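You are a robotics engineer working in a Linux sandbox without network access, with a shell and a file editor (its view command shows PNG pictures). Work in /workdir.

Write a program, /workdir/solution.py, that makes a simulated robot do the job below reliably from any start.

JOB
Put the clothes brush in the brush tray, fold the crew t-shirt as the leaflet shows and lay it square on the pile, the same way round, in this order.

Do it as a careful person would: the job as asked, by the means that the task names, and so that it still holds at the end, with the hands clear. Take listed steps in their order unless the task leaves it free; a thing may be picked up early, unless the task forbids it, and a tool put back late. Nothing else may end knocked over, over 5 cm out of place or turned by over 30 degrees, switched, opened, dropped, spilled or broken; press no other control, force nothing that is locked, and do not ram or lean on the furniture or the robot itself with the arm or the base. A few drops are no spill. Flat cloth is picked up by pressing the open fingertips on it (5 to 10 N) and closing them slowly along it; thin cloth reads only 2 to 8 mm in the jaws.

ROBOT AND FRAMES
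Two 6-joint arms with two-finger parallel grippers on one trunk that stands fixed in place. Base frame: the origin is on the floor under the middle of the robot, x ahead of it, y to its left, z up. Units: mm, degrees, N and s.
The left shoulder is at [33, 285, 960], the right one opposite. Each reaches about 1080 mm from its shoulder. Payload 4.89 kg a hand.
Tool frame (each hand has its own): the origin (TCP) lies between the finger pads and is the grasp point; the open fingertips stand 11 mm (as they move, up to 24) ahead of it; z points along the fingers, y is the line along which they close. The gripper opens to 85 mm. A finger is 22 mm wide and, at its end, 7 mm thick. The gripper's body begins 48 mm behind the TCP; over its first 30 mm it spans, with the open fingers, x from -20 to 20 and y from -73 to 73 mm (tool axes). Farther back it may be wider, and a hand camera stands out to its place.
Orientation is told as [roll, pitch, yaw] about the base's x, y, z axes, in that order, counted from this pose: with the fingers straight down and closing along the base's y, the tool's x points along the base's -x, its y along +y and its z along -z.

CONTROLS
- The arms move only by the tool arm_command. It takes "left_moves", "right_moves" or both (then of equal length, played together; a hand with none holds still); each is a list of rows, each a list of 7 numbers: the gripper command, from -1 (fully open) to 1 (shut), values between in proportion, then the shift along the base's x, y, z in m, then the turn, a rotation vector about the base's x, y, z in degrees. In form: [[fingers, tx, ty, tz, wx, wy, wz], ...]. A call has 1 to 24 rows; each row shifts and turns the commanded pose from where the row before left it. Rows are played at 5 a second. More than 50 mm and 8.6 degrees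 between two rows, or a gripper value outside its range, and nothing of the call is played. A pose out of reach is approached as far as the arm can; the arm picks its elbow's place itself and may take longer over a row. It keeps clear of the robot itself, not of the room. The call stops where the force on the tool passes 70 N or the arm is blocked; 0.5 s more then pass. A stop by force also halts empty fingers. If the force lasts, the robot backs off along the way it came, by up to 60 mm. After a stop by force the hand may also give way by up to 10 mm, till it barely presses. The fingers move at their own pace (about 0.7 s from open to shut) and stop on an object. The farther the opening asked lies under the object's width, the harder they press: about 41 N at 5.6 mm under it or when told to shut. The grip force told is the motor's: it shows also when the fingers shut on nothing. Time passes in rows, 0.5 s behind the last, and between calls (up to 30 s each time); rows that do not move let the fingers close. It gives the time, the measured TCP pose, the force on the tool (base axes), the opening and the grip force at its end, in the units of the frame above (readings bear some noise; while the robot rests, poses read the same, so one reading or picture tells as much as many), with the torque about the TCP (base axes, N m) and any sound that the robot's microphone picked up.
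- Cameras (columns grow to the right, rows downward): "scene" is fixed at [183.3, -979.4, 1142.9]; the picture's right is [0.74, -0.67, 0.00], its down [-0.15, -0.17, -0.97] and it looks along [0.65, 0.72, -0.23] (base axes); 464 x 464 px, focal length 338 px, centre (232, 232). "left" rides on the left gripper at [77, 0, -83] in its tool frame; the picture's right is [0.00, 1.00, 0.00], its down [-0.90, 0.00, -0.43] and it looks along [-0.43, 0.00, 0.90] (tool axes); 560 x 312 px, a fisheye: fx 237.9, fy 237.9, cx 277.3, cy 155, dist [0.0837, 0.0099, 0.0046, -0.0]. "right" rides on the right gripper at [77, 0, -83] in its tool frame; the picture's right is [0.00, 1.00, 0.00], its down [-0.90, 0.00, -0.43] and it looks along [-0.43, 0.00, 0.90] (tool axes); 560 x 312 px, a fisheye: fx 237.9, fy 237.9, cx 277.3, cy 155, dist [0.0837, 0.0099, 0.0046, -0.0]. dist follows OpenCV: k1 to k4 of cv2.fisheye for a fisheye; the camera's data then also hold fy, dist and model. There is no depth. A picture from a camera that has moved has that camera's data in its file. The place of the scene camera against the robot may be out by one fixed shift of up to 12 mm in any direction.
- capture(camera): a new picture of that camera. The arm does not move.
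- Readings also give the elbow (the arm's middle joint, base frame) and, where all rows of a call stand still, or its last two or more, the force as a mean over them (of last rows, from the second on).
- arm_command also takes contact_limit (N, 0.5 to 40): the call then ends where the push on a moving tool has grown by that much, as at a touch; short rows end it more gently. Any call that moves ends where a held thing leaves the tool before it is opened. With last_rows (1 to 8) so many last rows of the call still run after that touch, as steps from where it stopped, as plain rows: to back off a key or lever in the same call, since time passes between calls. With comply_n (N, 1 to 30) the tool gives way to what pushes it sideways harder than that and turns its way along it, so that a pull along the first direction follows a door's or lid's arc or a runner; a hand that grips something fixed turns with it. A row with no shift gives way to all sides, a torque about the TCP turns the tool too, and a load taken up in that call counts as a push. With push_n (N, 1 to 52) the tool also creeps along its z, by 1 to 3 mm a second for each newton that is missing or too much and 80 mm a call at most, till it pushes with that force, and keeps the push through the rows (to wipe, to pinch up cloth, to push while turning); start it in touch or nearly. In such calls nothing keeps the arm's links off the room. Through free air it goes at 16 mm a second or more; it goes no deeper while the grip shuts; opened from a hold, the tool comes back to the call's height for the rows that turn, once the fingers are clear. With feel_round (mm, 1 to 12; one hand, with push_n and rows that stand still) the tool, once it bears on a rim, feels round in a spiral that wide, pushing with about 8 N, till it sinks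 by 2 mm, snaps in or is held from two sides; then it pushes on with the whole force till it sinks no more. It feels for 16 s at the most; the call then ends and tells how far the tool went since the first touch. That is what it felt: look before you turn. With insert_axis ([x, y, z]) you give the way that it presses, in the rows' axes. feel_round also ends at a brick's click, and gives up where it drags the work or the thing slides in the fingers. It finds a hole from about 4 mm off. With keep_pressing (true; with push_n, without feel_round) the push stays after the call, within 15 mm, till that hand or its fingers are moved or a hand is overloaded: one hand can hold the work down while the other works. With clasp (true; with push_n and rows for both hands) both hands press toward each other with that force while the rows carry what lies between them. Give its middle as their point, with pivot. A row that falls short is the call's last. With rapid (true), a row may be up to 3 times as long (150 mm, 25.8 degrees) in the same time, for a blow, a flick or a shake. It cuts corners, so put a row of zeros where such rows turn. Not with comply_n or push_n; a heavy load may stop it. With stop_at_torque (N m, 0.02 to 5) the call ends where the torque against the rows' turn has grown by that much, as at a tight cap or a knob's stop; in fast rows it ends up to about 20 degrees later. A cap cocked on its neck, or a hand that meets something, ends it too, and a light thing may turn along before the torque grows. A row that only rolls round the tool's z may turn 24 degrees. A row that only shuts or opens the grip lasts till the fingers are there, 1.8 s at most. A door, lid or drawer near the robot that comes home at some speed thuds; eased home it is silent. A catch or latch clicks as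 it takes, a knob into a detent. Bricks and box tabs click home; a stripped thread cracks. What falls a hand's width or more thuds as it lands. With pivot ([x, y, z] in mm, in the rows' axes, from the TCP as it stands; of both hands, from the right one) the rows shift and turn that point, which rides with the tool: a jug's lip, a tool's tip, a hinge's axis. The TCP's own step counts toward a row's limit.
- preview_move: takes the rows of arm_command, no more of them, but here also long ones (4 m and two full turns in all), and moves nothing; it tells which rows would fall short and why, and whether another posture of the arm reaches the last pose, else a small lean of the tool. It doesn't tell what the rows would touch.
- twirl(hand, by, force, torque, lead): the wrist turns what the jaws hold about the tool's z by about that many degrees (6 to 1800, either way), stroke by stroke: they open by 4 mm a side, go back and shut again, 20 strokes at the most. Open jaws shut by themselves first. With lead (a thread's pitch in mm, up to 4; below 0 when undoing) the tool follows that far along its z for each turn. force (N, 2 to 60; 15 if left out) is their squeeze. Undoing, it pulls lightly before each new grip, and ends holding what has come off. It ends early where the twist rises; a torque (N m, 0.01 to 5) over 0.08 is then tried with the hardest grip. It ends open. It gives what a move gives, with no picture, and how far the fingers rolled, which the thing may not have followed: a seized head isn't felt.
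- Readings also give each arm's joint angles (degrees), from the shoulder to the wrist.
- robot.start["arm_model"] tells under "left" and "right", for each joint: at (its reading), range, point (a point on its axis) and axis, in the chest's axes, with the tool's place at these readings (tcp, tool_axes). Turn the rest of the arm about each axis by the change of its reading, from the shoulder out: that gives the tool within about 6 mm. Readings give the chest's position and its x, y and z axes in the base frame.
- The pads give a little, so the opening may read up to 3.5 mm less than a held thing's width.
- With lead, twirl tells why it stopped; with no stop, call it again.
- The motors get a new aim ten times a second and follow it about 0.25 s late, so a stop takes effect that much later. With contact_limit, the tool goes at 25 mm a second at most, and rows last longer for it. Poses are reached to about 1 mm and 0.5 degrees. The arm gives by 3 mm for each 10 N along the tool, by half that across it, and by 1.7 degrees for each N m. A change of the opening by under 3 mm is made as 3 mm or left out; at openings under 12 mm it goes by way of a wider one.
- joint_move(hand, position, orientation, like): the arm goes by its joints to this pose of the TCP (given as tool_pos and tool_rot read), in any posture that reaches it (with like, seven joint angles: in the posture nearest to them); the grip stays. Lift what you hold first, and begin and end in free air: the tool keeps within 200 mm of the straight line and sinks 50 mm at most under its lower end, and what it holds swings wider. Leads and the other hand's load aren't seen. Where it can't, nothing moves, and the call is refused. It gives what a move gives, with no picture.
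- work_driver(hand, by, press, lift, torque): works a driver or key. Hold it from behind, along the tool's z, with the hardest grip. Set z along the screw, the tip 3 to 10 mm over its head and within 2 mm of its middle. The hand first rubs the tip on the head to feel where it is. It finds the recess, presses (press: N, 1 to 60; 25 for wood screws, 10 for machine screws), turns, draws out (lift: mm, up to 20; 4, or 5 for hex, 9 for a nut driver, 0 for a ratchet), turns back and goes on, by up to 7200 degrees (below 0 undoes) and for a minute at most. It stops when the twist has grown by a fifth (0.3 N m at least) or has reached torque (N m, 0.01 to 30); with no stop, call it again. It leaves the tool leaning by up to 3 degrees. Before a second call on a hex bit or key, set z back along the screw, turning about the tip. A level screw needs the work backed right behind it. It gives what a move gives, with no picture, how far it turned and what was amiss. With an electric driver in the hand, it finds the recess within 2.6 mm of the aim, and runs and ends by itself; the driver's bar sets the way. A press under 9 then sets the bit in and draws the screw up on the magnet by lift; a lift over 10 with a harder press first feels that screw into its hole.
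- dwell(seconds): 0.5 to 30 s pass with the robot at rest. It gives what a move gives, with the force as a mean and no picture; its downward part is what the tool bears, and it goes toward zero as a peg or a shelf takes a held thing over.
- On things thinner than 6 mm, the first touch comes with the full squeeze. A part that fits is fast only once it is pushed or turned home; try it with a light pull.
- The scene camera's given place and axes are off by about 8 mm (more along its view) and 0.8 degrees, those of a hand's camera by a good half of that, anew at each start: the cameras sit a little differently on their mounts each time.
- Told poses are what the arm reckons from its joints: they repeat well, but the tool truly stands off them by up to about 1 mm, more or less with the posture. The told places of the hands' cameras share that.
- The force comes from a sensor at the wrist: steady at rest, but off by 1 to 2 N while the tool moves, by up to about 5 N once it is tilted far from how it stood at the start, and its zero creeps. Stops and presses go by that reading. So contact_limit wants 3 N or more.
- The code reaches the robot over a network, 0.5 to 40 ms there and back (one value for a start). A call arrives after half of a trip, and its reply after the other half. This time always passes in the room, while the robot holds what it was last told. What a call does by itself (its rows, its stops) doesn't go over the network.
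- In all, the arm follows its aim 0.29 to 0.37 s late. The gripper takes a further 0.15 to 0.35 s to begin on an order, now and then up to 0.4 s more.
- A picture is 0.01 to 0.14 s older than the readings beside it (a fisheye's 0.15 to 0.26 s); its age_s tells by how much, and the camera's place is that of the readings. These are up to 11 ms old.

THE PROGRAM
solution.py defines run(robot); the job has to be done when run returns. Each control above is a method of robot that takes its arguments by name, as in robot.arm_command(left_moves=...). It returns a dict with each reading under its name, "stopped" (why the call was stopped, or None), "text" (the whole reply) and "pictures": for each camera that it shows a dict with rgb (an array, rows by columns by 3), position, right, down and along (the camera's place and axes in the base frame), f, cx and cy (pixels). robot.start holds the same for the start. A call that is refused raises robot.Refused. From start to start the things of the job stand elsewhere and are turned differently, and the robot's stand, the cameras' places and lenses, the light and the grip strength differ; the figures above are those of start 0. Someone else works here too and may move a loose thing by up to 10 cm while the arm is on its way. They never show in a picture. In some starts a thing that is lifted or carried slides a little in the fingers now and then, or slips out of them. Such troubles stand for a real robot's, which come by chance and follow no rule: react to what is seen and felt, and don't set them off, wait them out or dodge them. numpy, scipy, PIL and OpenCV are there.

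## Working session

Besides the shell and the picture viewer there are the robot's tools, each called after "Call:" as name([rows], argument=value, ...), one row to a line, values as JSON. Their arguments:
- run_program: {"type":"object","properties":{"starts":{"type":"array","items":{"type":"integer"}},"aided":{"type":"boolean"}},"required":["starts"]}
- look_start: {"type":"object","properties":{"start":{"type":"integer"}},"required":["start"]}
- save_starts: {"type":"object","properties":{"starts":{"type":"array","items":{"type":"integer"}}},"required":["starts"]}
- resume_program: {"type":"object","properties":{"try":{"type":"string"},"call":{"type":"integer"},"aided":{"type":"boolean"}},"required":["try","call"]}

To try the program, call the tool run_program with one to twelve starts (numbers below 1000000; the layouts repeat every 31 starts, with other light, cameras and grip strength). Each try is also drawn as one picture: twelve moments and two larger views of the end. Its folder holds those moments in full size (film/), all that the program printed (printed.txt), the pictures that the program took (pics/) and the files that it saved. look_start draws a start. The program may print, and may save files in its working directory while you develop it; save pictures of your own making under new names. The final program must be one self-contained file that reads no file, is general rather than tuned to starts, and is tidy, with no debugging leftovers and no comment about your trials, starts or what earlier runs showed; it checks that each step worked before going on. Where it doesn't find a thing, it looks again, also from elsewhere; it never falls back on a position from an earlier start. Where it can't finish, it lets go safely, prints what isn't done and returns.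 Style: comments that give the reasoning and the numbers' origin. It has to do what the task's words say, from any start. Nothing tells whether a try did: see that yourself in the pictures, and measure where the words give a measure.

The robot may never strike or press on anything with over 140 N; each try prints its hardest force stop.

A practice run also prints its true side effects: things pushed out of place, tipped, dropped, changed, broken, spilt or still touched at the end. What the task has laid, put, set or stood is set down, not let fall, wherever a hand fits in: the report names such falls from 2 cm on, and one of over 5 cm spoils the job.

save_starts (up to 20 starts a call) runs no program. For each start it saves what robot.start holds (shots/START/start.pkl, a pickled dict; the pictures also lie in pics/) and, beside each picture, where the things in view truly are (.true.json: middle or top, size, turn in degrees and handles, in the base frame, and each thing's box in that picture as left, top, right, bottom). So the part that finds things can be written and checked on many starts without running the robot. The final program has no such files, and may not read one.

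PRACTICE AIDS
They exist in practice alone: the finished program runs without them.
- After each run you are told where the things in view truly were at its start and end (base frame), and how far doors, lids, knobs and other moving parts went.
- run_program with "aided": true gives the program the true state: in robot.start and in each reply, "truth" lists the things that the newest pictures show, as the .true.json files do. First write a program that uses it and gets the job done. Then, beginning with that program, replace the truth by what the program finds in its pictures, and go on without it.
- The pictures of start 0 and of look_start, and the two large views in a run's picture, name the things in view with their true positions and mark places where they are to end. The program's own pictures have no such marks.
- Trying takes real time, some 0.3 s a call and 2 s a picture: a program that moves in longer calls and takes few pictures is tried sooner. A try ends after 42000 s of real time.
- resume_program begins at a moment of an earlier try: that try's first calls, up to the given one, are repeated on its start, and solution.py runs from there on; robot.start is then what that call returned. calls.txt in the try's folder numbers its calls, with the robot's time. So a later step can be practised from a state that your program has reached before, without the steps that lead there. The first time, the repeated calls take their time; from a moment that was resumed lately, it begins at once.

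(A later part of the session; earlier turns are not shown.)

```bash
cd /workdir && cat f/d_job.py
```

```text
# ------------------------------------------------------------------ taking hold of cloth

def sink(turn, gap):
    """How far the fingertips' lowest corner lies under the tip.

    A finger is 22 mm wide, and it draws back by up to 13 mm as the jaws open.
    """
    return 11 * abs(turn[2, 0]) + (gap / 2 + 5) * abs(turn[2, 1]) + (13 * (gap / OPEN) ** 2.5 - 2) * turn[2, 2]


@dataclass
class Spot:
    """Where and how a hand's open fingertips come down on cloth."""
    place: np.ndarray
    turn: np.ndarray
    gap: float
    height: float = 0.0  # of the lowest corner over the table
    force: float = 6.5  # within the 5 to 10 N that pick up flat cloth; 0 for cloth that stands free
    inward: np.ndarray = None  # for a bite: the way from the cloth's edge into it,
    rim: np.ndarray = None  # and the point of that edge, if a close picture is to correct it
    lean: float = 0.0

    @property
    def tip(self):
        return at(self.place, TABLE + self.height + sink(self.turn, self.gap))

    def wider(self):
        """The same with 12 mm more between the fingers; in a bite, the outer finger keeps its place."""
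        return replace(self, gap=self.gap + 12, place=self.place if self.inward is None else self.place + 6 * self.inward)


def bite(hand, point, inward, yaw, depth, gap, layers, least_lean=0):
    """A pinch across the cloth's edge at point, the inner finger landing depth inside it.

    With the outer finger on the bare table, the jaws gather every layer and not just the top ones.
    The hand leans only in the plane of its pads, so that both fingers bear alike, and is tipped by
    the thickness under the inner one (0.8 mm a layer when pressed, 1.5 mm when free).
    """
    place = point + heading(inward) * (depth - gap / 2)
    turn = leaning(hand, at(place, TABLE), yaw, (yaw + 90) % 180 - 90, least_lean)
    lean = round(math.degrees(math.acos(min(-turn[2, 2], 1))))
    if depth > gap + 3:
        height = 0.4 * layers
    else:
        height, turn = 0.0, swung(turn, math.degrees(0.8 * layers / gap), inward)
    return Spot(place, turn, gap, height, inward=heading(inward), rim=at(point, TABLE + 1.5 * layers), lean=lean)


def press(arms, spots):
    """Bring the open fingertips down on their spots until each hand bears with its force."""
    tips = {hand: spot.tip for hand, spot in spots.items()}
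    # The last, still row lets the force reading and the picture settle.
    arms.move({hand: (tips[hand] + 80 * UP, spot.turn, spot.gap) for hand, spot in spots.items()},
              {hand: (tips[hand] + 35 * UP,) for hand in spots}, dict.fromkeys(spots, ()), batch=10)
    free = {hand: arms.push(hand) for hand in spots}
    for hand, spot in spots.items():
        if spot.rim is not None:
            points = spot.rim[:2] + np.outer([-4, 0, 4], [-spot.inward[1], spot.inward[0]])
            offsets = edge_offsets(arms.picture(hand), points, np.tile(-spot.inward, (3, 1)), spot.rim[2], 18)
            if np.isfinite(offsets).any():
                tips[hand][:2] -= np.nanmedian(offsets) * spot.inward
    arms.move({hand: (tips[hand] + 9 * UP,) for hand in spots}, {hand: (tips[hand],) for hand in spots})
    for _ in range(5):
        short = {hand: spot.force - arms.push(hand) + free[hand] for hand, spot in spots.items() if spot.force}
        if all(-0.55 < missing / spots[hand].force < 0.35 for hand, missing in short.items()):
            return
        # The arm gives 0.3 mm for each N, and the cloth a little more.
        arms.move({hand: (arms.tip(hand) - np.clip(0.42 * missing, -3, 2.7) * UP,) for hand, missing in short.items()})


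def pinch(arms, spots, thickness=EMPTY):
    """Pinch the cloth at the spots and lift it a little.

    A hand that holds less than thickness bites again, wider. The third time any hold will do.
    """
    for least in (thickness, thickness, EMPTY):
        press(arms, spots)
        with suppress(Slipped):
            # The fingers reach farther as they shut, so the hand rises to keep the force as it is.
            arms.move({hand: (arms.tip(hand) + 1.6 * UP, None, 0) for hand in spots})
            arms.move(*[{hand: (arms.tip(hand) + lift * UP,) for hand in spots} for lift in (3, 14)])
        spots = {hand: spot.wider() for hand, spot in spots.items() if arms.gap(hand) < least}
        if not spots:
            return
        arms.set_jaws(spots, 34)
    raise GiveUp('the cloth does not come up in the fingers')


def carry(arms, *ways, **options):
    """A move with the shirt in both hands."""
    arms.move(*ways, **options)
    if not all(map(arms.holds, HANDS)):
        raise Slipped('the shirt slipped out of the fingers')


def let_go(arms, hands, gap, onward=(0, 0)):
    """Open and draw the fingers out. A stroke onward first tips the pinched pleats over, so they lie flat."""
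    opening = {hand: (None, None, gap) for hand in hands}
    stroke = {hand: (arms.tip(hand) + at(onward, -5.0),) for hand in hands} | {'step': 20}
    rising = {hand: (arms.tip(hand) + at(onward, 35.0) - 45 * arms.turn(hand)[:, 2],) for hand in hands}
    arms.move(*([opening, stroke, rising] if any(onward) else [opening, rising]))


def carry_flap(arms, goals, yaws, onward):
    """Take the pinched edge over to the goals, each hand turning from its first yaw to its second.

    The arch is lower than a half circle, so the flap stays slack and doesn't lift the rest. At its
    end the fingers trail, which leaves the edge lying on the side that they came from.
    """
    middle, end, tilt = {}, {}, -20 if onward[0] > 0 else 20
    for hand in HANDS:
        start, goal = arms.tip(hand), at(goals[hand], TABLE + 25)
        apex = (start + goal) / 2 + 0.36 * distance(goal, start) * UP
        middle[hand] = apex, leaning(hand, apex, np.mean(yaws[hand]), 0, max(tilt, 0))
        end[hand] = goal, leaning(hand, goal, yaws[hand][1], 0, tilt)
    carry(arms, middle, end, step=38)
    let_go(arms, HANDS, 26, 45 * onward)


def pinch_end(arms, shirt, inset, depth, gap, layers, force=Spot.force, thickness=EMPTY):
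    """Pinch the folded shirt's lower end, inset from both sides: the left hand far, the right hand near.

    Returns the points of the cloth that are now at the fingertips, and the hands' leans.
    """
    far_corner, near_corner = shirt(shirt.far_end, shirt.far_length), shirt(shirt.near_end, shirt.near_length)
    inward = bearing(far_corner - near_corner) + 90
    how = inward, inward - 90, depth, gap, layers
    far = bite('left', far_corner - inset * shirt.across, *how)
    # Upright hands need 232 mm between them; closer together, they must lean apart.
    apart = 6 + max(0, round(0.28 * (232 - shirt.widths[1] + 2 * inset)))
    near = bite('right', near_corner + inset * shirt.across, *how, least_lean=far.lean + apart)
    pinch(arms, {'left': replace(far, force=force), 'right': replace(near, force=force)}, thickness)
    return {hand: arms.tip(hand)[:2] + heading(inward) * gap / 2 for hand in HANDS}, {'left': far.lean, 'right': near.lean}


# ------------------------------------------------------------------ the job

# The points of the shirt, as (u, v), that end up at the fingertips when it is taken from the heap.
CUFF_HOLD, HEM_HOLD = (322, 153), (188, LENGTH)

# The hem corner that is thrown over the chest hangs free from the heap's top, this far from the
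# collar (u, v) and this high over the table.
LOOSE_CORNER, LOOSE_CORNER_HEIGHT = (141.5, 113), 20.0


class Job:
    """The steps, and what is known of the table and the things on it."""

    def __init__(self, robot):
        self.arms = Arms(robot)
        self.edge = self.left_end = None
        self.tray = self.tray_home = self.brush_in_tray = None
        self.pile = self.pile_home = self.pile_picture = self.print_pattern = None
        self.shirt = None
        self.flaws = []

    # ---- looking

    def look(self, **goals):
        """Pictures from these hand poses. A still row goes first, since a picture is up to 0.26 s old."""
        self.arms.move(goals, dict.fromkeys(goals, ()))
        return [self.arms.picture(hand) for hand in goals]

    def overview(self, left=380, right=-300, x=600):
        """Both cameras 550 mm over the table, at these y: together they see all that the hands reach."""
        return self.look(left=eye_at(vec(x, left, TABLE + 550)), right=eye_at(vec(x, right, TABLE + 550)))

    def search(self, what, finder, left=380, right=-300):
        """What the finder makes of an overview; if nothing, of one from elsewhere."""
        for view in ((left, right), (left + 140, right - 180), (left - 100, right, 550)):
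            found = finder(self.overview(*view))
            if found is not None:
                return found
        raise GiveUp(f'{what} cannot be found')

    def survey(self):
        """Work out how the hand cameras sit, then find the table and the tray."""
        left, right = vec(600, 380, TABLE + 550), vec(600, -300, TABLE + 550)
        turned = self.look(left=eye_at(left, -90), right=eye_at(right, 90))
        tilted = self.look(left=eye_at(left, aside=-40), right=eye_at(right, aside=40))
        for hand, *pictures in zip(HANDS, self.overview(), turned, tilted):
            self.arms.mount[hand] = mount_error(*pictures)
        self.edge, self.left_end = self.search('the table', find_table)
        self.tray = self.search('the tray', self.see_tray)

    # ---- brush and tray

    def see_tray(self, pictures):
        return find_tray(pictures, self.edge, self.left_end, self.tray.angle if self.tray else 90)

    def look_into_tray(self):
        """See from straight above where the tray is and whether both ends of the brush lie in it."""
        for _ in range(3):
            pictures = self.look(left=eye_at(at(self.tray.centre, TABLE + 320), tilt=-10))
            tray, before = self.see_tray(pictures), self.tray
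            self.tray = tray or self.search('the tray', self.see_tray)
            if tray and distance(tray.centre, before.centre) < 45:
                break
        self.brush_in_tray = False
        if brush := find_brush(pictures, self.edge):
            top, angle = brush
            ends = top[:2] + np.outer([1, -1], heading(angle)) * BRUSH_SIZE[0] / 2 - self.tray.centre
            along_and_across = np.abs(ends @ np.transpose([heading(self.tray.angle), heading(self.tray.angle + 90)]))
            self.brush_in_tray = np.all(along_and_across < vec(TRAY_SIZE[0], TRAY_SIZE[1] - BRUSH_SIZE[1] + 7) / 2)

    def stow_brush(self):
        """Only the left hand reaches the tray; where it doesn't reach the brush, the right one brings that nearer."""
        def brush_and_pictures(pictures):
            found = find_brush(pictures, self.edge)
            return found and (*found, pictures)

        arms = self.arms
        for _ in range(7):
            top, angle, pictures = self.search('the brush', brush_and_pictures)
            hand = 'left' if stretch('left', top - 25 * UP, tool(angle)) < REACH + 16 else 'right'
            spot = None if hand == 'left' else self.free_spot(pictures)
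            with suppress(Slipped):
                hanging = self.take_brush(hand, top, angle)
                if hanging and hand == 'left':
                    self.brush_into_tray(hanging)
                elif hanging:
                    self.set_brush_down(hand, at(spot, TABLE + hanging), 0)
            # The jaws open just wide of the brush at first, as they may be between the tray's walls.
            arms.set_jaws([hand], min(max(arms.gap(hand), BRUSH_SIZE[1]) + 14, OPEN))
            arms.move({hand: (at(arms.tip(hand), max(arms.tip(hand)[2], TABLE + 150)),)}, {hand: (None, None, OPEN)})
            if hand == 'left':
                self.look_into_tray()
                if self.brush_in_tray:
                    return
        raise GiveUp('the brush does not get into the tray')

    def holds_brush(self, hand):
        return 28 < self.arms.gap(hand) < 50

    def take_brush(self, hand, top, angle):
        """Lift the brush. Returns how far its underside is below the tip, or None if it wasn't taken."""
        arms = self.arms
        arms.move({other: REST[other] for other in HANDS if other != hand})
        # It may have been moved meanwhile, so it is followed until two looks agree.
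        for _ in range(3):
            hover = top + 108 * UP
            found = find_brush(self.look(**{hand: (hover, leaning(hand, hover, angle), OPEN)}), self.edge)
            if not found:
                return None
            before, (top, angle) = top, found
            if distance(top, before) < 20:
                break
        arms.move({hand: (top + 10 * UP, leaning(hand, top, angle), 70)})
        # The fingertips go down beside it to 9 mm over what it lies on; a touch means they have missed.
        if arms.move({hand: (top - 24 * UP,)}, contact_limit=8):
            return None
        arms.set_jaws([hand], 0)
        if not self.holds_brush(hand):
            return None
        hanging = arms.tip(hand)[2] - top[2] + BRUSH_HEIGHT
        arms.move({hand: (at(arms.tip(hand), max(top[2] + 10, TABLE + 100)),)}, step=30)
        return hanging

    def free_spot(self, pictures):
        """The clearest bit of table, for the brush lying along x, that both hands reach upright."""
        room = CELL * cv2.distanceTransform(np.uint8(plan_view(pictures, TABLE)[0] < 0.2), cv2.DIST_L2, 5)
        room = cv2.erode(room, np.ones((int(80 / CELL), 1)))[::4, ::4].ravel()
        spots = GRID[::4, ::4].reshape(-1, 2)
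        for index in np.argsort(-room):
            if room[index] < BRUSH_SIZE[1] / 2 + 5:
                break
            x, y = spot = spots[index]
            if x < 900 and abs(y) < 330 and all(stretch(hand, at(spot, TABLE + 10), tool()) < REACH + 8 for hand in HANDS):
                return spot
        raise GiveUp('there is no free place to pass the brush to the left hand')

    def set_brush_down(self, hand, tip, angle):
        """Carry the brush over tip and lower it until it touches."""
        arms = self.arms
        arms.move({hand: (at(tip, arms.tip(hand)[2]), tool(angle))}, {hand: (tip + 30 * UP,)})
        if self.holds_brush(hand):
            arms.move({hand: (tip - 14 * UP,)}, step=3.2, contact_limit=4)

    def brush_into_tray(self, hanging):
        """The tray may have been moved too, so it is looked at first, from beside it where the brush hides nothing."""
        for offset in ((40, -200, 200), (0, -240, 300), (60, -130, 330)):
            tray = self.see_tray(self.look(left=(at(self.tray.centre, TABLE) + offset, tool())))
            if tray:
                self.tray = tray
                break
        # 10 mm off the middle leaves room for a finger at the tray's left wall; its floor is 4 mm thick.
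        spot = self.tray.centre - 10 * heading(self.tray.angle)
        self.set_brush_down('left', at(spot, TABLE + 4 + hanging), self.tray.angle - 180)

    def shift_tray(self, centre, angle):
        """Draw the tray, just seen from above, to a new place by one end wall."""
< truncated lines 294-452 >
...al = Frame.about(vec(self.edge + 30, 0), (shirt.near_end, shirt.length), angle)
            goal.y += shirt(*far_corner)[1] - goal(*far_corner)[1] + 10
            at_full_reach = stretch('left', at(goal(*points['left']), TABLE + 10), tool(6, 36, 6)) > REACH - 2
            if at_full_reach or goal(*shirt.cuff(CUFF_TOP))[0] > self.edge + 24:
                break
        self.slide(goal, points, (30, 30, 4, 8, 8, 12, 10, 12, 12), TABLE + 6)

    def fold_near_side(self):
        shirt = self.shirt
        # The second fold makes up for the first: at the top partly, so that the collar stays in the
        # middle. Both ends are kept under the pile's width, as the packet spreads when it is turned
        # over, most of all at the sleeves.
        near_top = np.clip(0.6 * shirt.far_top - 0.8 * (PILE_WIDTH - 13), -150, -122)
        near_end = np.clip(shirt.far_end - (PILE_WIDTH - 4), -168, -118)
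        fold = shirt(near_top, top_edge(near_top)), shirt(near_end, shirt.length)
        rims = {'left': shirt(*vec(*shirt.cuff(CUFF_TOP)) + (2, 5)), 'right': shirt(shirt.near_end, shirt.length - 18)}
        yaws = {'left': shirt.angle - 180, 'right': shirt.angle}
        spots, goals, gap = {}, {}, 40
        # The hands stop short of the mirror images by what their stroke onward then adds.
        for hand, depth, short in (('left', 38, 20), ('right', 30, 14)):
            # The outer finger must come down on the table, 8 mm in from its edge at least.
            depth = max(depth, self.edge + 8 + gap - rims[hand][0])
            spots[hand] = bite(hand, rims[hand], shirt.angle - 90, yaws[hand], depth, gap, layers=2)
            if rims[hand][0] < self.edge + 12:
                spots[hand].rim = None
            goals[hand] = mirrored(rims[hand] + depth * shirt.across, *fold) - short * shirt.across
        pinch(self.arms, spots)
        carry_flap(self.arms, goals, {hand: (yaw, yaw) for hand, yaw in yaws.items()}, shirt.across)
        guess = Folded(*shirt.pose, shirt.far_top, shirt.far_end, near_top, near_end, shirt.length, shirt.length)
        self.measure([guess], (20, 20, 3, 8, 8, 25, 25, 8, 8), TABLE + 9)

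    def draw_near(self):
        """Slide the shirt along the table's edge, between tray and pile: only there do both hands reach its hem."""
        shirt = self.shirt
        skew = math.degrees(math.atan2(shirt.near_top - shirt.near_end, shirt.near_length))
        beside_pile = self.pile_side() + 10 + max(shirt.far_length, shirt.near_length)
        goal = Frame(self.edge + 16 - shirt.near_top, max(min(self.left_end - 122, self.edge - 45), beside_pile), 90 + skew)
        points = {'left': (shirt.near_top + 22, 85), 'right': (shirt.near_end + 22, shirt.near_length - 45)}
        self.slide(goal, points, (30, 30, 4, 8, 8, 12, 12, 8, 8), TABLE + 9)

    def fold_hem(self):
        arms, shirt = self.arms, self.shirt
        places, leans = pinch_end(arms, shirt, min(24, (shirt.widths[1] - 232) / 2), depth=24, gap=30, layers=4)
        held = {hand: shirt.of(place) for hand, place in places.items()}
        # The hem's middle goes onto the shoulders' middle. The bend takes up 4 mm.
        aside = (shirt.far_top + shirt.near_top - shirt.far_end - shirt.near_end) / 2
        crease = FOLDED_LENGTH + 4
        flap = np.mean([v for _, v in held.values()]) - crease

        def way(frame, along, height, aside, pitch=0):
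            """Along goes from 1, lying flat, through 0, over the crease, to -1, folded."""
            tips = {hand: at(frame(u + aside, crease + along * (v - crease)), TABLE + height) for hand, (u, v) in held.items()}
            return {hand: (tip, pitched(hand, tip, frame.angle - 90, leans[hand], pitch)) for hand, tip in tips.items()}

        # Lifting the hem draws the shirt after it. That is used to bring it to the right, by as much
        # as the right hand needs to reach the collar; then the collar is looked at again.
        drawn = max(shirt(0, crease)[1] - (540 - 0.7 * self.edge), 25)
        collar = CollarEnd(*shirt(0, drawn), shirt.angle, shirt.far_top, shirt.near_top)
        carry(arms, way(collar, 160 / flap, flap - 5, 0.2 * aside), way(collar, 0, flap - 5, 0.5 * aside), step=42, batch=10)
        seen, share = fit_outline(self.look(left=(), right=()), collar, (15, 30, 3, 0.1, 0.1), TABLE + 6)
        collar = seen if share > 0.4 else collar
        carry(arms, way(collar, -1, 32, aside, pitch=-25), step=36, batch=10)
        let_go(arms, HANDS, 26, 35 * collar.up)

        guess = Folded(*collar.pose, shirt.far_top, (shirt.far_top + shirt.far_end) / 2,
                       shirt.near_top, (shirt.near_top + shirt.near_end) / 2, FOLDED_LENGTH, FOLDED_LENGTH)
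        self.measure([guess], (15, 20, 3, 6, 10, 6, 10, 25, 25), TABLE + 13)
        size = vec(*self.shirt.widths, self.shirt.length)
        print('Folded: {:.0f} mm wide at the collar, {:.0f} at the crease, {:.0f} long.'.format(*size))
        if np.abs(size - (FOLDED_WIDTH, FOLDED_WIDTH, FOLDED_LENGTH)).max() > TOLERANCE:
            self.flaws.append("the folded shirt's size is off the leaflet's")

    # ---- the pile

    def views_of_pile(self, guess):
        """Pictures from 450 mm over the pile, one at a time: as far over it as the right hand gets, then from aside."""
        for u in (0, -70, 70):
            goals = [eye_at(at(guess(u, v), PILE_TOP + 450), tilt=-8) for v in range(230, 380, 10)]
            yield self.look(right=min(goals, key=lambda goal: max(stretch('right', *goal[:2]), REACH + 5)))[0]

    def search_pile(self):
        """The pile stands on the right, so the right hand's pictures are the ones that count."""
        return self.search('the pile', lambda pictures: find_pile(pictures[1:]))

    def see_pile(self, guess):
        for picture in self.views_of_pile(guess):
            if pile := fit_pile([picture], guess):
                self.pile, self.pile_picture = pile, picture
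                return
            guess = self.search_pile()
        raise GiveUp("the pile's outline is not clear")

    def see_laid_shirt(self, guess):
        """The shirt on the pile has the same print as the one under it, which places it more exactly than its outline."""
        for picture in self.views_of_pile(guess):
            if shirt := find_chest(picture, self.print_pattern, guess, PILE_TOP + 16):
                self.shirt = shirt
                return
        raise GiveUp("the shirt's print cannot be found on the pile")

    def push_pile(self, goal):
        """One stroke toward the goal, with the open fingers against the lower shirt. Returns where the pile should be.

        The two fingers steer it. Pushed off its middle it turns, or goes aslant without turning: by
        up to 0.45 of the way, beyond which the fingers would slide along it. They creep by 15 %.
        """
        arms, pile = self.arms, self.pile
        way, spin = goal(*MIDDLE) - pile(*MIDDLE), goal.angle - pile.angle
        side = max((-90, 0, 90), key=lambda side: heading(pile.angle + spin / 2 + side) @ way)
        ahead, leftward = heading(pile.angle + spin / 2 + side), heading(pile.angle + spin / 2 + side + 90)
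        length = max(way @ ahead, 2)
        slant = np.clip(1.15 * (way @ leftward) / length, -0.45, 0.45)
        depth = PILE_WIDTH / 2 if side else PILE_LENGTH - 4 - MIDDLE[1]
        # 125 mm is the mean distance of the pile's underside from its middle, at which friction acts.
        aside = np.clip(depth * slant + 125 ** 2 * math.radians(spin) / length, -85, 85)

        def pose(part, back=0.0, up=0.0):
            angle = pile.angle + side + spin * part
            place = pile(*MIDDLE) + part * length * (ahead + slant * leftward)
            place += aside * heading(angle - 90) - (depth + 4 + back) * heading(angle)
            # The fingers lean into the push, so that the gripper's body stays off the shirts on top.
            turn = eased('right', at(place, TABLE + 5), tool(angle, 12, angle))
            return {'right': (at(place, TABLE + 2 + up + sink(turn, OPEN)), turn, OPEN)}

        arms.move(pose(0, back=24, up=90), pose(0, back=24))
        arms.move(pose(0), pose(0.5), pose(1), step=28, batch=8)
        arms.move(pose(1, back=20), pose(1, back=30, up=100))
        return Frame.about(pile(*MIDDLE) + length * (ahead + slant / 1.15 * leftward), MIDDLE, goal.angle)

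    def bring_pile(self):
        """Push the pile up to a hand's breadth from the packet, where both hands reach all over it."""
        crease_y = outline(self.shirt)[:, 1].min()
        goal = Frame.about(vec(min(self.edge + PILE_LENGTH / 2 + 2, 805), min(crease_y - 205, -70)), MIDDLE, 5)
        self.arms.move({'left': REST['left']})
        self.see_pile(self.pile)
        self.pile_home = self.pile
        for _ in range(3):
            self.see_pile(self.push_pile(goal))
            if distance(self.pile(*MIDDLE), goal(*MIDDLE)) < 45:
                self.print_pattern = chest(self.pile_picture, self.pile, PILE_TOP)
                return
        raise GiveUp('the pile does not slide')

    def lay_on_pile(self):
        """Hang the packet by its crease, set its collar down on the pile's and lay it toward the robot: it turns over."""
        arms, shirt = self.arms, self.shirt
        # The packet comes to lie about 2 degrees farther round than the hands that lay it.
        pile = Frame.about(self.pile(*MIDDLE), MIDDLE, self.pile.angle - 2)
        top = shirt((shirt.far_top + shirt.near_top) / 2, top_edge(PILE_WIDTH / 2))
        bottom = shirt((shirt.far_end + shirt.near_end) / 2, shirt.length)
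        packet = Frame.about(top, (0, top_edge(PILE_WIDTH / 2)), bearing(top - bottom))
        # Hands 175 mm apart hold the flaps of both sides shut. Pinched with them, the crease is 5 mm thick at least.
        places, leans = pinch_end(arms, shirt, (shirt.widths[1] - 175) / 2, depth=36, gap=46, layers=8, force=8, thickness=5)
        held = {hand: packet.of(place) for hand, place in places.items()}
        hang = np.mean([v for _, v in held.values()])

        def holding(place, yaw, height, pitch, laid=False):
            """A hand that holds nearer to the collar stays lower, or farther from the robot, by as much."""
            goals = {}
            for hand, (u, v) in held.items():
                tip = at(place + u * heading(yaw), height) + (v - hang) * (at(heading(yaw + 90), 0.0) if laid else UP)
                goals[hand] = tip, pitched(hand, tip, yaw, leans[hand], pitch)
            return goals

        # The hands begin their quarter turn at once: in line with x, high up, the arms would meet.
        clear, across, lifted = PILE_TOP + hang + 46, pile.angle + 90, packet(-30, hang - 45)
        carry(arms, holding(packet(-10, hang - 25), packet.angle - 78, TABLE + 190, 0),
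              holding(lifted, packet.angle - 58, clear - 20, -8),
              holding((lifted + pile(0, 100)) / 2, pile.angle + 60, clear, -26),
              holding(pile(0, -15), across, clear, -44), step=49, batch=12)
        # The packet is drawn into place as it comes down, which pulls it straight. The hands end 22 mm
        # beyond their points of the cloth: an allowance for its stretch and the slant of the fingers.
        end = hang + 22 + (PILE_LENGTH - 7 - shirt.length) / 2
        carry(arms, holding(pile(0, 125), across, PILE_TOP + 250, -46),
              holding(pile(0, end - 25), across, PILE_TOP + 41, -50, laid=True),
              holding(pile(0, end), across, PILE_TOP + 16, -50, laid=True) | {'step': 20}, step=40, batch=12)
        let_go(arms, HANDS, 20)

        arms.move({'left': REST['left']})
        self.see_laid_shirt(self.pile)
        # The print is off the packet's middle as far as the collar is, on the other side now that it is turned over.
        off = self.pile.of(self.shirt(*MIDDLE)) - MIDDLE - ((shirt.far_top + shirt.near_top) / 2, 0)
        skew = self.shirt.angle - self.pile.angle
        print('Laid: {:.0f} mm across, {:.0f} mm along and {:.1f} degrees off the pile.'.format(*off, skew))
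        if np.abs(off).max() + PILE_LENGTH / 2 * abs(math.radians(skew)) > TOLERANCE:
            self.flaws.append('the shirt does not lie square on the pile')

    def return_pile(self):
        """The shirt now hides the pile's edges, so the pile is followed by the shirt's print."""
        home = self.pile_home
        middle, skew = self.shirt.of(self.pile(*MIDDLE)), self.pile.angle - self.shirt.angle
        for _ in range(4):
            self.see_laid_shirt(self.push_pile(home))
            self.pile = Frame.about(self.shirt(*middle), MIDDLE, self.shirt.angle + skew)
            # A degree moves a corner by about 3 mm.
            if distance(home(*MIDDLE), self.pile(*MIDDLE)) + 3 * abs(home.angle - self.pile.angle) < 18:
                return
        self.flaws.append('the pile is not quite back in its place')

    # ---- ending

    def leave(self):
        """Set down whatever is still held, and take the hands clear."""
        arms = self.arms
        if hands := [hand for hand in HANDS if arms.holds(hand)]:
            # Cloth that hangs in front of the table has to be brought over it first.
            onto = max(self.edge + 150 - min(arms.tip(hand)[0] for hand in hands), 0)
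            tips = {hand: arms.tip(hand) + (onto, 0, 0) for hand in hands}
            arms.move({hand: (tip,) for hand, tip in tips.items()},
                      {hand: (at(tip, min(tip[2], PILE_TOP + 60)),) for hand, tip in tips.items()})
            arms.move({hand: (at(tip, min(tip[2], TABLE + 10)),) for hand, tip in tips.items()}, contact_limit=5)
            let_go(arms, hands, 60)
        arms.move({hand: (at(arms.tip(hand), max(arms.tip(hand)[2], TABLE + 200)),) for hand in HANDS}, REST)


def run(robot):
    job = Job(robot)
    steps = [
        ('look over the table', job.survey),
        ('put the brush in the tray', job.stow_brush),
        ('slide the tray aside', job.park_tray),
        ('take the shirt up', job.take_from_heap),
        ('spread it face down', job.spread),
        ('fold its far side in', job.fold_far_side),
        ('slide its near side onto the table', job.push_away),
        ('fold its near side in', job.fold_near_side),
        ('slide it back', job.draw_near),
        ('fold its hem up', job.fold_hem),
        ('bring the pile near', job.bring_pile),
        ('lay the shirt on the pile', job.lay_on_pile),
        ('put the pile back', job.return_pile),
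        ('put the tray back', job.return_tray),
    ]
    for index, (_, step) in enumerate(steps):
        try:
            step()
        except (GiveUp, robot.Refused) as trouble:
            print(f'Stopped: {trouble}.')
            job.flaws += [name for name, _ in steps[index:]]
            break
    try:
        job.leave()
    except (GiveUp, robot.Refused) as trouble:
        job.flaws.append(f'take the hands clear ({trouble})')
    print('Not done: ' + '; '.join(job.flaws) + '.' if job.flaws else 'Done.')
```

```bash
cd /workdir && sed -n 290,456p f/d_job.py
```

```text
        self.set_brush_down('left', at(spot, TABLE + 4 + hanging), self.tray.angle - 180)

    def shift_tray(self, centre, angle):
        """Draw the tray, just seen from above, to a new place by one end wall."""
        arms = self.arms

        def wall(middle, facing, outside, up, gap=None):
            tip = at(middle + heading(facing) * (TRAY_SIZE[0] / 2 + outside), TABLE + 10 + up)
            return {'left': (tip, tool(facing - 90), gap)}

        # The jaws open 21 mm to pass between wall and brush. After a miss they aim a little to either side.
        for outside in (0, 4, -3, 8, 0):
            tray = self.tray
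            arms.move(wall(tray.centre, tray.angle, outside, 60, gap=21), wall(tray.centre, tray.angle, outside, 22))
            with suppress(Slipped):
                if not arms.move(wall(tray.centre, tray.angle, outside, 0), contact_limit=5):
                    arms.set_jaws(['left'], 0)
                if arms.holds('left') and arms.gap('left') < 10:
                    # It swings round only where its corners are clear of both the shirt and the table's end.
                    clear = wall(vec(self.edge + 115, self.left_end - 150), min(angle, tray.angle), outside, 2)
                    goal = wall(centre, angle, outside, 2)
                    arms.move(*([clear, goal] if abs(angle - tray.angle) > 45 else [goal]))
                    tray.centre, tray.angle = centre.copy(), angle
            arms.move({'left': (None, None, 21)}, {'left': (arms.tip('left') + 60 * UP,)})
            self.look_into_tray()
            if distance(centre, self.tray.centre) + abs(angle - self.tray.angle) < 18:
                return
        raise GiveUp('the tray does not move')

    def park_tray(self):
        """Lengthwise at the table's left end it takes the least room."""
        self.tray_home = self.tray.centre.copy(), self.tray.angle
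        self.shift_tray(vec(self.edge + 115, self.left_end - 50), 180)

    def return_tray(self):
        self.look_into_tray()
        self.shift_tray(*self.tray_home)
        if not self.brush_in_tray:
            self.flaws.append('the brush is no longer seen in the tray')

    # ---- folding

    def fit_shirt(self, pictures, guesses, doubt, z, covered=lambda xy: False):
        """The first fit that matches most of the outline in view, or None if the shirt doesn't have that shape."""
        def hidden(xy):
            return over(self.pile, xy, 15) | (xy[:, 0] < self.edge + 8) | covered(xy)

        fits = (fit_outline(pictures, guess, doubt, z, hidden=hidden) for guess in guesses)
        return next((shirt for shirt, share in fits if share > 0.5), None)

    def measure(self, guesses, doubt, z):
        """Look at the shirt with one camera over each end, and so check that it has the shape expected."""
        collar, hem = guesses[0](0, vec(60, 600))[:, 1]
        self.shirt = self.search("the shirt's expected outline", lambda pictures: self.fit_shirt(pictures, guesses, doubt, z),
                                 left=max(collar, 120), right=min(hem, collar - 440, 0))

    def pile_side(self):
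        """The greatest y of the pile."""
        return self.pile(-PILE_WIDTH / 2, vec(0, PILE_LENGTH))[:, 1].max()

    def take_from_heap(self):
        """The left hand takes the cuff that lies on the left, the right hand the hem corner of the same side."""
        self.see_pile(self.search_pile())
        heap = self.search('the shirt', lambda pictures: find_heap(pictures, self.pile))
        middle = (heap[:, 1].min() + heap[:, 1].max()) / 2
        for back, aside in ((225, 0), (190, 40), (260, -40)):
            eye = vec(heap[:, 0].max() - back, middle + aside, TABLE + 340)
            pictures = self.look(left=eye_at(eye + (0, 200, 0)), right=eye_at(eye - (0, 170, 0)))
            necks = [neck.pose for picture in pictures if (neck := find_neck(picture, self.pile))]
            if necks:
                break
        else:
            raise GiveUp("the shirt's collar cannot be found")
        neck = Frame(*np.mean(necks, 0))
        # The cuff's corner is the heap's outermost point along the sleeve, which slopes by 0.45.
        cuff, corner = heap[(vec(1, -0.45) @ neck.of(heap)).argmin()], neck(*LOOSE_CORNER)
        # The right hand slants in under the heap's top, so that it takes the corner alone.
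        slanted = leaning('right', at(corner, TABLE + 28), neck.angle, neck.angle + 19, least=25)
        pinch(self.arms, {'left': bite('left', cuff + 2 * neck.up, neck.angle - 58, neck.angle + 32, depth=38, gap=40, layers=2),
                          'right': Spot(corner, slanted, 40, LOOSE_CORNER_HEIGHT, force=0)})

    def spread(self):
        """Hang the shirt out in front of the table and draw it back over the edge, which smooths it."""
        arms, edge = self.arms, self.edge
        # The hands stay 15 mm closer than their points of the cloth, which keeps it flat but not stretched.
        span, ahead = HEM_HOLD[1] - CUFF_HOLD[1] - 15, CUFF_HOLD[0] - HEM_HOLD[0]
        hem_y = max(self.pile_side() + 65, min(self.left_end - 825, -150))

        def holding(x, height, slope):
            """The hem corner at x and height; the cuff lies ahead of it, along or over the table."""
            return {'left': vec(x, hem_y + span, TABLE + height) + ahead * vec(*slope), 'right': vec(x, hem_y, TABLE + height)}

        # The first lift parts the hands only a little: the hem has to come off the chest before they can.
        # From 440 mm up, the shirt's lower side just clears the table as it swings out.
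        lifted, hung = holding(edge, 440, UP), holding(edge - 150, 440, UP)
        carry(arms, {'left': (arms.tip('left') + (-60, 40, 155),), 'right': (arms.tip('right') + (-80, -60, 175),)},
              {'left': (lifted['left'] - (0, 45, 0), tool(60)), 'right': (lifted['right'] + (0, 20, 0), tool(-15))})
        yaws = {'left': 90, 'right': -30}
        carry(arms, {hand: (hung[hand], tool(yaws[hand])) for hand in HANDS}, step=30)
        lowered, landed = holding(edge - 90, 37, (0.3, 0, 1)), holding(edge + 40, 42, (1, 0, 0))
        carry(arms, *[{hand: (tips[hand],) for hand in HANDS} for tips in (lowered, landed)])
        # Then as far as the left hand reaches with a lean of 34 degrees; more would put its wrist on the table.
        x = edge + 520 - ahead
        while stretch('left', holding(x, 20, (1, 0, 0))['left'], tool(90, 34, 6)) > REACH:
            x -= 5
        drawn = holding(x, 20, (1, 0, 0))
        halfway = {hand: (landed[hand] + drawn[hand]) / 2 for hand in HANDS}
        carry(arms, *[{hand: (tips[hand], leaning(hand, tips[hand], yaws[hand])) for hand in HANDS}
                      for tips in (halfway, drawn)], step=36)

        # The left hand keeps the cuff for the first fold, and hides the sleeve while the right one looks.
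        let_go(arms, ['right'], 45, (45, 0))
        guess = Unfolded(*Frame.about(drawn['left'], CUFF_HOLD, 90).pose, HALF_WIDTH - 8, HALF_WIDTH - 3, LENGTH)
        for x, y in ((620, 230), (580, 150), (660, 100)):
            self.shirt = self.fit_shirt(self.look(right=eye_at(vec(x, hem_y + y, TABLE + 510), tilt=10)), [guess],
                                        (30, 30, 5, 15, 15, 8), TABLE + 4, lambda xy: distance(xy, drawn['left'][:2]) < 230)
            if self.shirt:
                return
        raise GiveUp('the shirt does not lie flat')

    def fold_far_side(self):
        """Fold along u = 142, half of the pile's width."""
        shirt, fold, depth = self.shirt, PILE_WIDTH / 2 - 1, 36
        # The hem corner is taken anew, now that it is seen: aslant, as a bite along an edge would crumple it.
        rim, inward = shirt(shirt.far_end, shirt.length - 12), shirt.angle + 60
        pinch(self.arms, {'right': bite('right', rim, inward, inward - 90, depth, gap=40, layers=2)})
        u, v = shirt.of(rim + depth * heading(inward))
        # Each held point goes to its mirror image in the fold, less what the bend and the pinch use up.
        goals = {'left': shirt(-70, 140), 'right': shirt(2 * fold - u + 10, v)}
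        carry_flap(self.arms, goals, {'left': (90, 90), 'right': (inward - 90, inward - 30)}, -shirt.across)
        guess = HalfFolded(*shirt.pose, fold, fold, 9 - HALF_WIDTH, shirt.length, cuff_out=8, cuff_down=0)
        self.measure([guess], (15, 15, 3, 25, 25, 3, 8, 3, 3), TABLE + 6)

    def slide(self, goal, points, doubt, z):
        """Slide the shirt to the goal frame by pressing on two of its points; unlike a pinch, this leaves no pleats."""
        arms = self.arms
        for _ in range(2):
            shirt, spots = self.shirt, {}
            spin = Rotation.from_euler('z', goal.angle - shirt.angle, degrees=True).as_matrix()
            for hand, point in points.items():
                # The hand turns with the cloth, and keeps the lean that the farther end of its way needs.
                start, end = shirt(*point), goal(*point)
                outbound = distance(end, BASE[hand][:2]) > distance(start, BASE[hand][:2])
                farther = end if outbound else start
                turn = leaning(hand, at(farther, TABLE + 5), outward(hand, farther))
                spots[hand] = Spot(start, spin.T @ turn if outbound else turn, 30, height=2.6, force=5.5)
            press(arms, spots)
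            arms.move({hand: (at(goal(*point), arms.tip(hand)[2]), spin @ arms.turn(hand)) for hand, point in points.items()},
                      step=32, batch=7)
            arms.move({hand: (arms.tip(hand) + (-25, 0, 70),) for hand in HANDS})
            # The shirt may have followed all the way, part of it, or not at all.
            self.measure([shirt.moved(*pose) for pose in np.linspace(goal.pose, shirt.pose, 3)], doubt, z)
            if all(distance(self.shirt(*point), goal(*point)) < 40 for point in points.values()):
                return
        raise GiveUp('the shirt does not slide')

    def push_away(self):
        """Slide the shirt until its near hem corner and cuff lie on the table, turned no more than that needs."""
        shirt = self.shirt
        points = {'left': (shirt.far_top - 70, 95), 'right': (shirt.far_end - 30, shirt.length - 50)}
        far_corner = shirt.far_end, shirt.length
        for angle in np.arange(86, 70, -0.25):
            goal = Frame.about(vec(self.edge + 30, 0), (shirt.near_end, shirt.length), angle)
            goal.y += shirt(*far_corner)[1] - goal(*far_corner)[1] + 10
            at_full_reach = stretch('left', at(goal(*points['left']), TABLE + 10), tool(6, 36, 6)) > REACH - 2
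            if at_full_reach or goal(*shirt.cuff(CUFF_TOP))[0] > self.edge + 24:
                break
```

```bash
cd /workdir && cat f/c_arms.py; cat eq.py; cat sp.py cy.py cy2.py
```

```text
# ------------------------------------------------------------------ the arms

# A hand's pose is (tip, turn): the point between the shut fingertips, and the tool's axes as columns.
TIP = 23.0  # how far that point lies ahead of the TCP
DOWN = np.diag([-1.0, 1.0, -1.0])  # the tool's axes at zero roll, pitch and yaw
CAMERA = vec(77, 0, -83)  # a hand camera's place in its tool frame
OPEN = 85.0
EMPTY = 0.8  # empty jaws read 0.4 mm at most, and cloth over 1 mm

# From the arm model: where each arm's first two axes cross, and how far from there the elbow's
# two links carry the wrist while they are still a little bent.
BASE = {'left': vec(60, 420, 960), 'right': vec(60, -420, 960)}
REACH = 800.0


def swung(turn, tilt, toward):
    """The turn, with the fingertips swung by tilt toward a bearing."""
    return Rotation.from_rotvec(at(heading(toward - 90), 0.0) * tilt, degrees=True).as_matrix() @ turn


def tool(yaw=0.0, tilt=0.0, toward=0.0):
    """The turn with the fingers down and closing along y, turned by yaw and then swung."""
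    return swung(Rotation.from_euler('z', yaw, degrees=True).as_matrix() @ DOWN, tilt, toward)


def stretch(hand, tip, turn):
    """How far the elbow's two links must reach for a pose. The wrist's links are 134, 100 and 242 mm."""
    wrist = np.asarray(tip, float) - (TIP + 242) * turn[:, 2] - BASE[hand]
    offset = math.degrees(math.asin(134 / max(np.hypot(*wrist[:2]), 135)))
    normal = at(heading(bearing(wrist) + (offset if hand == 'left' else -offset) + 90), 0.0)
    link = np.cross(turn[:, 2], normal)
    return np.linalg.norm(wrist - normal * (wrist @ normal) - 100 * link / np.linalg.norm(link))


def first_in_reach(hand, tip, turns, reach):
    """The first of the turns with which the hand reaches tip; failing that, the one that comes nearest."""
    return min(turns, key=lambda turn: max(stretch(hand, tip, turn), reach))


def outward(hand, tip):
    """The bearing of the arm's plane, which the wrist's offset sets about 8 degrees beside the tip."""
    return bearing(tip[:2] - BASE[hand][:2]) + (8 if hand == 'left' else -8)


def leaning(hand, tip, yaw, toward=None, least=0):
    """The most upright turn that reaches tip. Fingers that point away from the shoulder reach farther."""
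    toward = outward(hand, tip) if toward is None else toward
    return first_in_reach(hand, tip, [tool(yaw, tilt, toward) for tilt in range(least, 62, 2)], REACH - 2)


def pitched(hand, tip, yaw, lean, pitch):
    """The turn with this lean in the plane of the pads, tipped out of it as near to pitch as the reach allows."""
    pitches = sorted(range(-56, 57, 2), key=lambda value: abs(value - pitch))
    return first_in_reach(hand, tip, [swung(tool(yaw, lean, yaw), value, yaw + 90) for value in pitches], REACH)


def eased(hand, tip, turn):
    """The turn, with the fingers swung away from the shoulder if the arm would otherwise fall short."""
    return first_in_reach(hand, tip, [swung(turn, tilt, bearing(tip - BASE[hand])) for tilt in range(26)], REACH + 8)


def roll(hand, tip, turn):
    """The hand's yaw counted from its arm's direction; the wrist cannot take this past 180 degrees."""
    *_, z, w = Rotation.from_matrix(turn @ DOWN).as_quat()
    return (2 * math.degrees(math.atan2(z, w)) - bearing(tip - BASE[hand]) + 180) % 360 - 180


def eye_at(eye, yaw=0.0, tilt=7.5, aside=0.0):
    """The goal that puts a hand's camera at eye. It then looks 25 degrees and tilt ahead of straight down."""
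    turn = swung(tool(yaw, tilt, yaw), aside, yaw + 90)
    return eye - turn @ CAMERA + TIP * turn[:, 2], turn, OPEN


# Clear of the table's things, and each hand out of the other's way.
REST = {'left': (vec(560, 560, 1080), tool(), OPEN), 'right': (vec(560, -620, 1080), tool(), OPEN)}


class Arms:
    """Moves of the hands to poses in the base frame, and their readings."""

    def __init__(self, robot):
        self.robot, self.now = robot, robot.start
        self.aim = {hand: self.measured(hand) for hand in HANDS}
        self.jaw = dict.fromkeys(HANDS, OPEN)
        self.mount = {hand: np.zeros(6) for hand in HANDS}

    def measured(self, hand):
        turn = Rotation.from_euler('xyz', self.now[hand + '_tool_rot'], degrees=True).as_matrix() @ DOWN
        return vec(*self.now[hand + '_tool_pos']) + TIP * turn[:, 2], turn

    def tip(self, hand):
        return self.aim[hand][0].copy()

    def turn(self, hand):
        return self.aim[hand][1]

    def gap(self, hand):
        return self.now[hand + '_finger_gap']

    def holds(self, hand):
        return self.jaw[hand] == 0 and self.gap(hand) > EMPTY

    def push(self, hand):
        """The upward force on the hand."""
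        return self.now[hand + '_ft_force'][2]

    def picture(self, hand):
        return Picture(self.robot.capture(camera=hand)['pictures'][hand]).remounted(self.mount[hand])

    def legs(self, ways, hands, step):
        """The ways with nothing left open, each with the length of its rows.

        Where a wrist has far to turn, a pose is put in halfway so that it goes round the free side.
        """
        legs, aim, jaw = [], dict(self.aim), dict(self.jaw)
        for way in ways:
            goals, halfway, far_round = {}, {}, False
            for hand in hands:
                tip, turn, gap = (*way.get(hand, ()), None, None, None)[:3]
                tip = aim[hand][0] if tip is None else np.asarray(tip, float)
                turn = eased(hand, tip, aim[hand][1] if turn is None else turn)
                jaw[hand] = jaw[hand] if gap is None else gap
                rolls, middle = (roll(hand, *aim[hand]), roll(hand, tip, turn)), (tip + aim[hand][0]) / 2
                far_round |= np.ptp(rolls) > 140
                goals[hand] = halfway[hand] = tip, turn, jaw[hand]
                if hand in way:
                    yaw = np.mean(rolls) + bearing(middle - BASE[hand])
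                    halfway[hand] = middle, leaning(hand, middle, yaw), jaw[hand]
                aim[hand] = tip, turn
            legs += [(poses, way.get('step', step)) for poses in ([halfway, goals] if far_round else [goals])]
        return legs

    def rows(self, legs, hands):
        """Each hand's rows for the legs, and the leg that each row belongs to. A row may turn 8.6 degrees."""
        rows, owners = {hand: [] for hand in hands}, []
        for index, (poses, step) in enumerate(legs):
            count, changes = 1, {}
            for hand, (tip, turn, gap) in poses.items():
                old_tip, old_turn = self.aim[hand]
                shift = tip - old_tip - TIP * (turn[:, 2] - old_turn[:, 2])
                spin = Rotation.from_matrix(turn @ old_turn.T).as_rotvec(degrees=True)
                count = max(count, math.ceil(np.linalg.norm(shift) / step), math.ceil(np.linalg.norm(spin) / 8.4))
                self.aim[hand], self.jaw[hand], changes[hand] = (tip, turn), gap, vec(*shift / 1000, *spin)
            for hand, change in changes.items():
                rows[hand] += [[1 - 2 * self.jaw[hand] / OPEN, *(change / count).tolist()]] * count
            owners += [index] * count
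        return rows, owners

    def command(self, rows, options):
        """Play rows. Returns why they were stopped, or None."""
        try:
            self.now = self.robot.arm_command(**{hand + '_moves': moves for hand, moves in rows.items()}, **options)
        except self.robot.Refused as refusal:
            # A call that is broken off on its way leaves the hands somewhere along it.
            if 'may have moved' not in str(refusal):
                raise
            self.now = {**self.robot.dwell(seconds=0.5), 'stopped': 'broken off'}
        return self.now['stopped']

    def play(self, legs, hands, batch, options):
        """Play the legs, so many rows a call. Returns the legs that are not finished, and why."""
        starts = {hand: tip - TIP * turn[:, 2] for hand, (tip, turn) in self.aim.items()}
        rows, owners = self.rows(legs, hands)
        tracks = {hand: starts[hand] + 1000 * np.cumsum(rows[hand], 0)[:, 1:4] for hand in hands}
        for part in np.array_split(np.arange(len(owners)), math.ceil(len(owners) / batch)):
            stop = self.command({hand: rows[hand][part[0]:part[-1] + 1] for hand in hands}, options)
            off = np.max([distance(tracks[hand][part], self.now[hand + '_tool_pos']) for hand in hands], 0)
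            # The arm gives 3 mm for 10 N, so it has fallen short only if it is off by a good deal more.
            if stop or off[-1] > 9:
                left = legs[owners[part[off.argmin()]]:]
                self.aim.update({hand: self.measured(hand) for hand in hands})
                self.jaw.update({hand: gap for hand, (_, _, gap) in left[0][0].items()})
                return left, stop
        return [], None

    def move(self, *ways, step=45.0, batch=14, **options):
        """Go through the ways in straight lines, step mm a row (a way may bring its own 'step').

        A way maps a hand to (tip, turn, gap); what is None or left out stays as it is. Returns
        whether a contact_limit ended the move. Gives up if it cannot be finished.
        """
        hands = [hand for hand in HANDS if any(hand in way for way in ways)]
        legs = self.legs(ways, hands, step)
        for _ in range(3):
            legs, stop = self.play(legs, hands, batch, options)
            if not legs:
                return False
            if stop and 'left the tool' in stop:
                # Settling pleats can read like a lost load: the jaws tell, once they have had time to shut.
                self.now = self.robot.dwell(seconds=1.0)
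                if any(self.jaw[hand] == 0 and not self.holds(hand) for hand in hands):
                    raise Slipped('a hand lost what it held')
            elif stop and stop != 'broken off':
                if 'contact_limit' in options:
                    return True
                raise GiveUp(stop)
        raise GiveUp('a hand did not get to its place')

    def set_jaws(self, hands, gap):
        self.move({hand: (None, None, gap) for hand in hands})
# compare the motions of the run-026 program and the final one, with the finders stubbed
import sys
args=sys.argv[1:];sys.argv=sys.argv[:1]
exec(open('mock.py').read())
import types,io,contextlib
class Rec(M):
    def __init__(s,n): super().__init__(n); s.track=[]
    def arm_command(s,**k):
        r=super().arm_command(**k); r['stopped']=None
        for h in HANDS:
            if s.l[h+'_finger_gap']<3: r[h+'_finger_gap']=s.l[h+'_finger_gap']=s.shut
        s.track.append((s.step,np.r_[r['left_tool_pos'],r['left_tool_rot'],r['left_finger_gap'],r['right_tool_pos'],r['right_tool_rot'],r['right_finger_gap']],len(k.get('left_moves') or k.get('right_moves'))));return r
def play(path,n,new):
    d=f'/tmp/mock/x_start{n}';os.makedirs(d,exist_ok=True);os.chdir(d)
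    G={};exec(compile(open(path).read(),path,'exec'),G)
    r=Rec(n);r.shut=6.;T={t['name']:t for t in r.start['truth']}
    c=T['orange crew t-shirt']['centre'];dx,dy=round(c[0]-845),round(c[1]-15);b=T['clothes brush']['centre']
    F,vec=G['Frame'],G['vec'];pile=F.about(vec(b[0]+14,b[1]-12),(0,181),(-10,0,13)[n%3])
    G['find_pile']=lambda *a:pile;G['fit_pile']=lambda p,g:g
    G['find_heap']=lambda *a:np.array([[650+dx,-310+dy],[1052+dx,100+dy],[815+dx,370+dy]],float)
    G['find_neck']=lambda *a:F(1051+dx,59+dy,1.3);G['edge_offsets']=lambda pic,pts,*a:np.zeros(len(pts))+2;G['chest']=lambda *a:None
    G['Arms'].picture=lambda s,h:None
    G['mount_error']=lambda *a:np.zeros(6);G['find_table']=lambda p:(600.+dx,650.+dy)
    tray=types.SimpleNamespace(centre=vec(725+dx,345+dy),angle=97.,size=vec(180,95));G['find_tray']=lambda *a:types.SimpleNamespace(**vars(job.tray or tray))
    st={'top':vec(b[0],b[1],812),'a':12.}
    G['find_brush']=lambda *a:(st['top'].copy(),st['a']);G['Job'].free_spot=lambda s,p:vec(700,-100)
    old=G['Job'].set_brush_down
    def sbd(s,hand,spot,angle,*a):
        old(s,hand,spot,angle,*a);st['top']=vec(*spot[:2],775);st['a']=angle
    G['Job'].set_brush_down=sbd
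    job=G['Job'](r)
    if new:
        G['fit_outline']=lambda pics,g,*a,**k:(g,1);G['find_chest']=lambda p,pa,g,z:g
        steps=[job.survey,job.stow_brush,job.park_tray,lambda:(job.take_from_heap(),job.spread()),job.fold_far_side,job.push_away,job.fold_near_side,job.draw_near,job.fold_hem,job.bring_pile,job.lay_on_pile,job.return_pile,job.return_tray,job.leave]
    else:
        G['fit_outline']=lambda pics,o,g,*a,**k:(np.array(g,float),None,np.zeros(3));G['find_chest']=lambda p,pa,g,z:(g,1)
        for k in('fit_stack','scene','logtruth','log'):G[k]=lambda *a:None
        G['Job'].inspect=lambda s:None;G['V'].update(sweep=45,slant=60,cuff=-70,toe=0);P={}
        def ch(f):
            def g():P['p']=f(P['p'])
            return g
        def park():P['home']=job.tray.centre.copy(),job.tray.angle;job.shift_tray(vec(job.edge+115,job.left_end-50),180)
        steps=[job.survey,job.stow_brush,park,lambda:(job.locate_pile(),P.update(p=job.spread())),*map(ch,(job.fold_far_side,job.push_far,job.fold_near_side,job.draw_near,job.fold_hem,job.bring_pile,job.turn_over,job.return_pile)),lambda:(job.look_into_tray(),job.shift_tray(*P['home']))]
    for i,f in enumerate(steps):
        r.step=i;r.shut=42. if i==1 else 6.;f()
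    return r
if __name__=='__main__':
  np.set_printoptions(precision=0,suppress=True,linewidth=200)
  for n in map(int,args):
    a,b=play('/workdir/sol_026.py',n,0),play('/workdir/final.py',n,1);print('== start',n,a.l['t'],b.l['t'])
    for i in range(14):
        A,B=[[t for t in r.track if t[0]==i] for r in(a,b)]
        if len(A)==len(B): print(i,len(A),'max diff per call',np.array([np.abs(x[1]-y[1]).max() for x,y in zip(A,B)]),'rows',[y[2]-x[2] for x,y in zip(A,B) if x[2]!=y[2]])
        else: print(i,len(A),len(B),'nearest',np.array([min(np.abs(x[1]-y[1]).max() for x in A or B) for y in B]))
from fv import *
from ev import ortho
from mont import mont
ims=[];labs=[]
for run in sys.argv[1:]:
  for d in sorted(glob.glob(f'runs/{run}_start*')):
    fs=[f for f in sorted(glob.glob(d+'/pics/*_right.png')) if '/000_' not in f]
    eye=lambda f:np.array(json.load(open(f[:-4]+'.json'))['position'])
    c=[f for f in fs if 1215<eye(f)[2]<1275 and eye(f)[1]>20 and eye(f)[0]<640]
    if not c: continue
    a,px=ortho([load(c[0])],Frame(730,500,90),TABLE+5,u0=-150,u1=420,v0=-80,v1=330,mm=2.4)
    ims.append(a);labs.append(d[5:].replace('_start',' '))
mont(ims,6,'v/sp.png',labs)
from fv import *
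from mont import mont
def shots(run,s):
    d=f'runs/{run}_start{s}';fs=[f for f in sorted(glob.glob(d+'/pics/*_left.png')) if '/000_' not in f]
    eye=lambda f:np.array(json.load(open(f[:-4]+'.json'))['position'])
    k=next(i for i,f in enumerate(fs) if eye(f)[2]>1380)
    names=[l.split()[1] for l in open(d+'/log.txt') if l.startswith('shot')]
    return list(zip(names,fs[k:]))
if __name__=='__main__':
    run,what=sys.argv[1:3];ims=[];labs=[]
    for s in sys.argv[3:]:
        sh=[f for n,f in shots(run,s) if n in what.split(',')]
        for i,f in enumerate(sh):
            ims.append(cv2.resize(cv2.imread(f),None,fx=float(os.environ.get('FX',.6)),fy=float(os.environ.get('FX',.6)),interpolation=cv2.INTER_AREA));labs.append(f'{s} {i}')
    mont(ims,int(os.environ.get('NC',5)),'v/a.png',labs)
from cy import *
from ev import ortho
run=sys.argv[1];ims=[];labs=[]
for s in sys.argv[2:]:
    sh=[f for n,f in shots(run,s) if n=='halfway'];row=[]
    for f in sh:
        P=load(f);fr=Frame(P.eye[0]-322+20,P.eye[1]+77+153,90)
        im,px=ortho([P],fr,TABLE+6,u0=60,u1=340,v0=-20,v1=200,mm=2)
        pts=[(78,0),(92,15),(145,37),(207,62),(365,148)]
        for a,b in zip(pts,pts[1:]):cv2.line(im,px(*a),px(*b),(0,255,0),1)
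        row.append(im)
    row+=[row[0]*0]*(4-len(row))
    ims.append(np.hstack(row));labs.append(s)
mont(ims,3,'v/a.png',labs)
```

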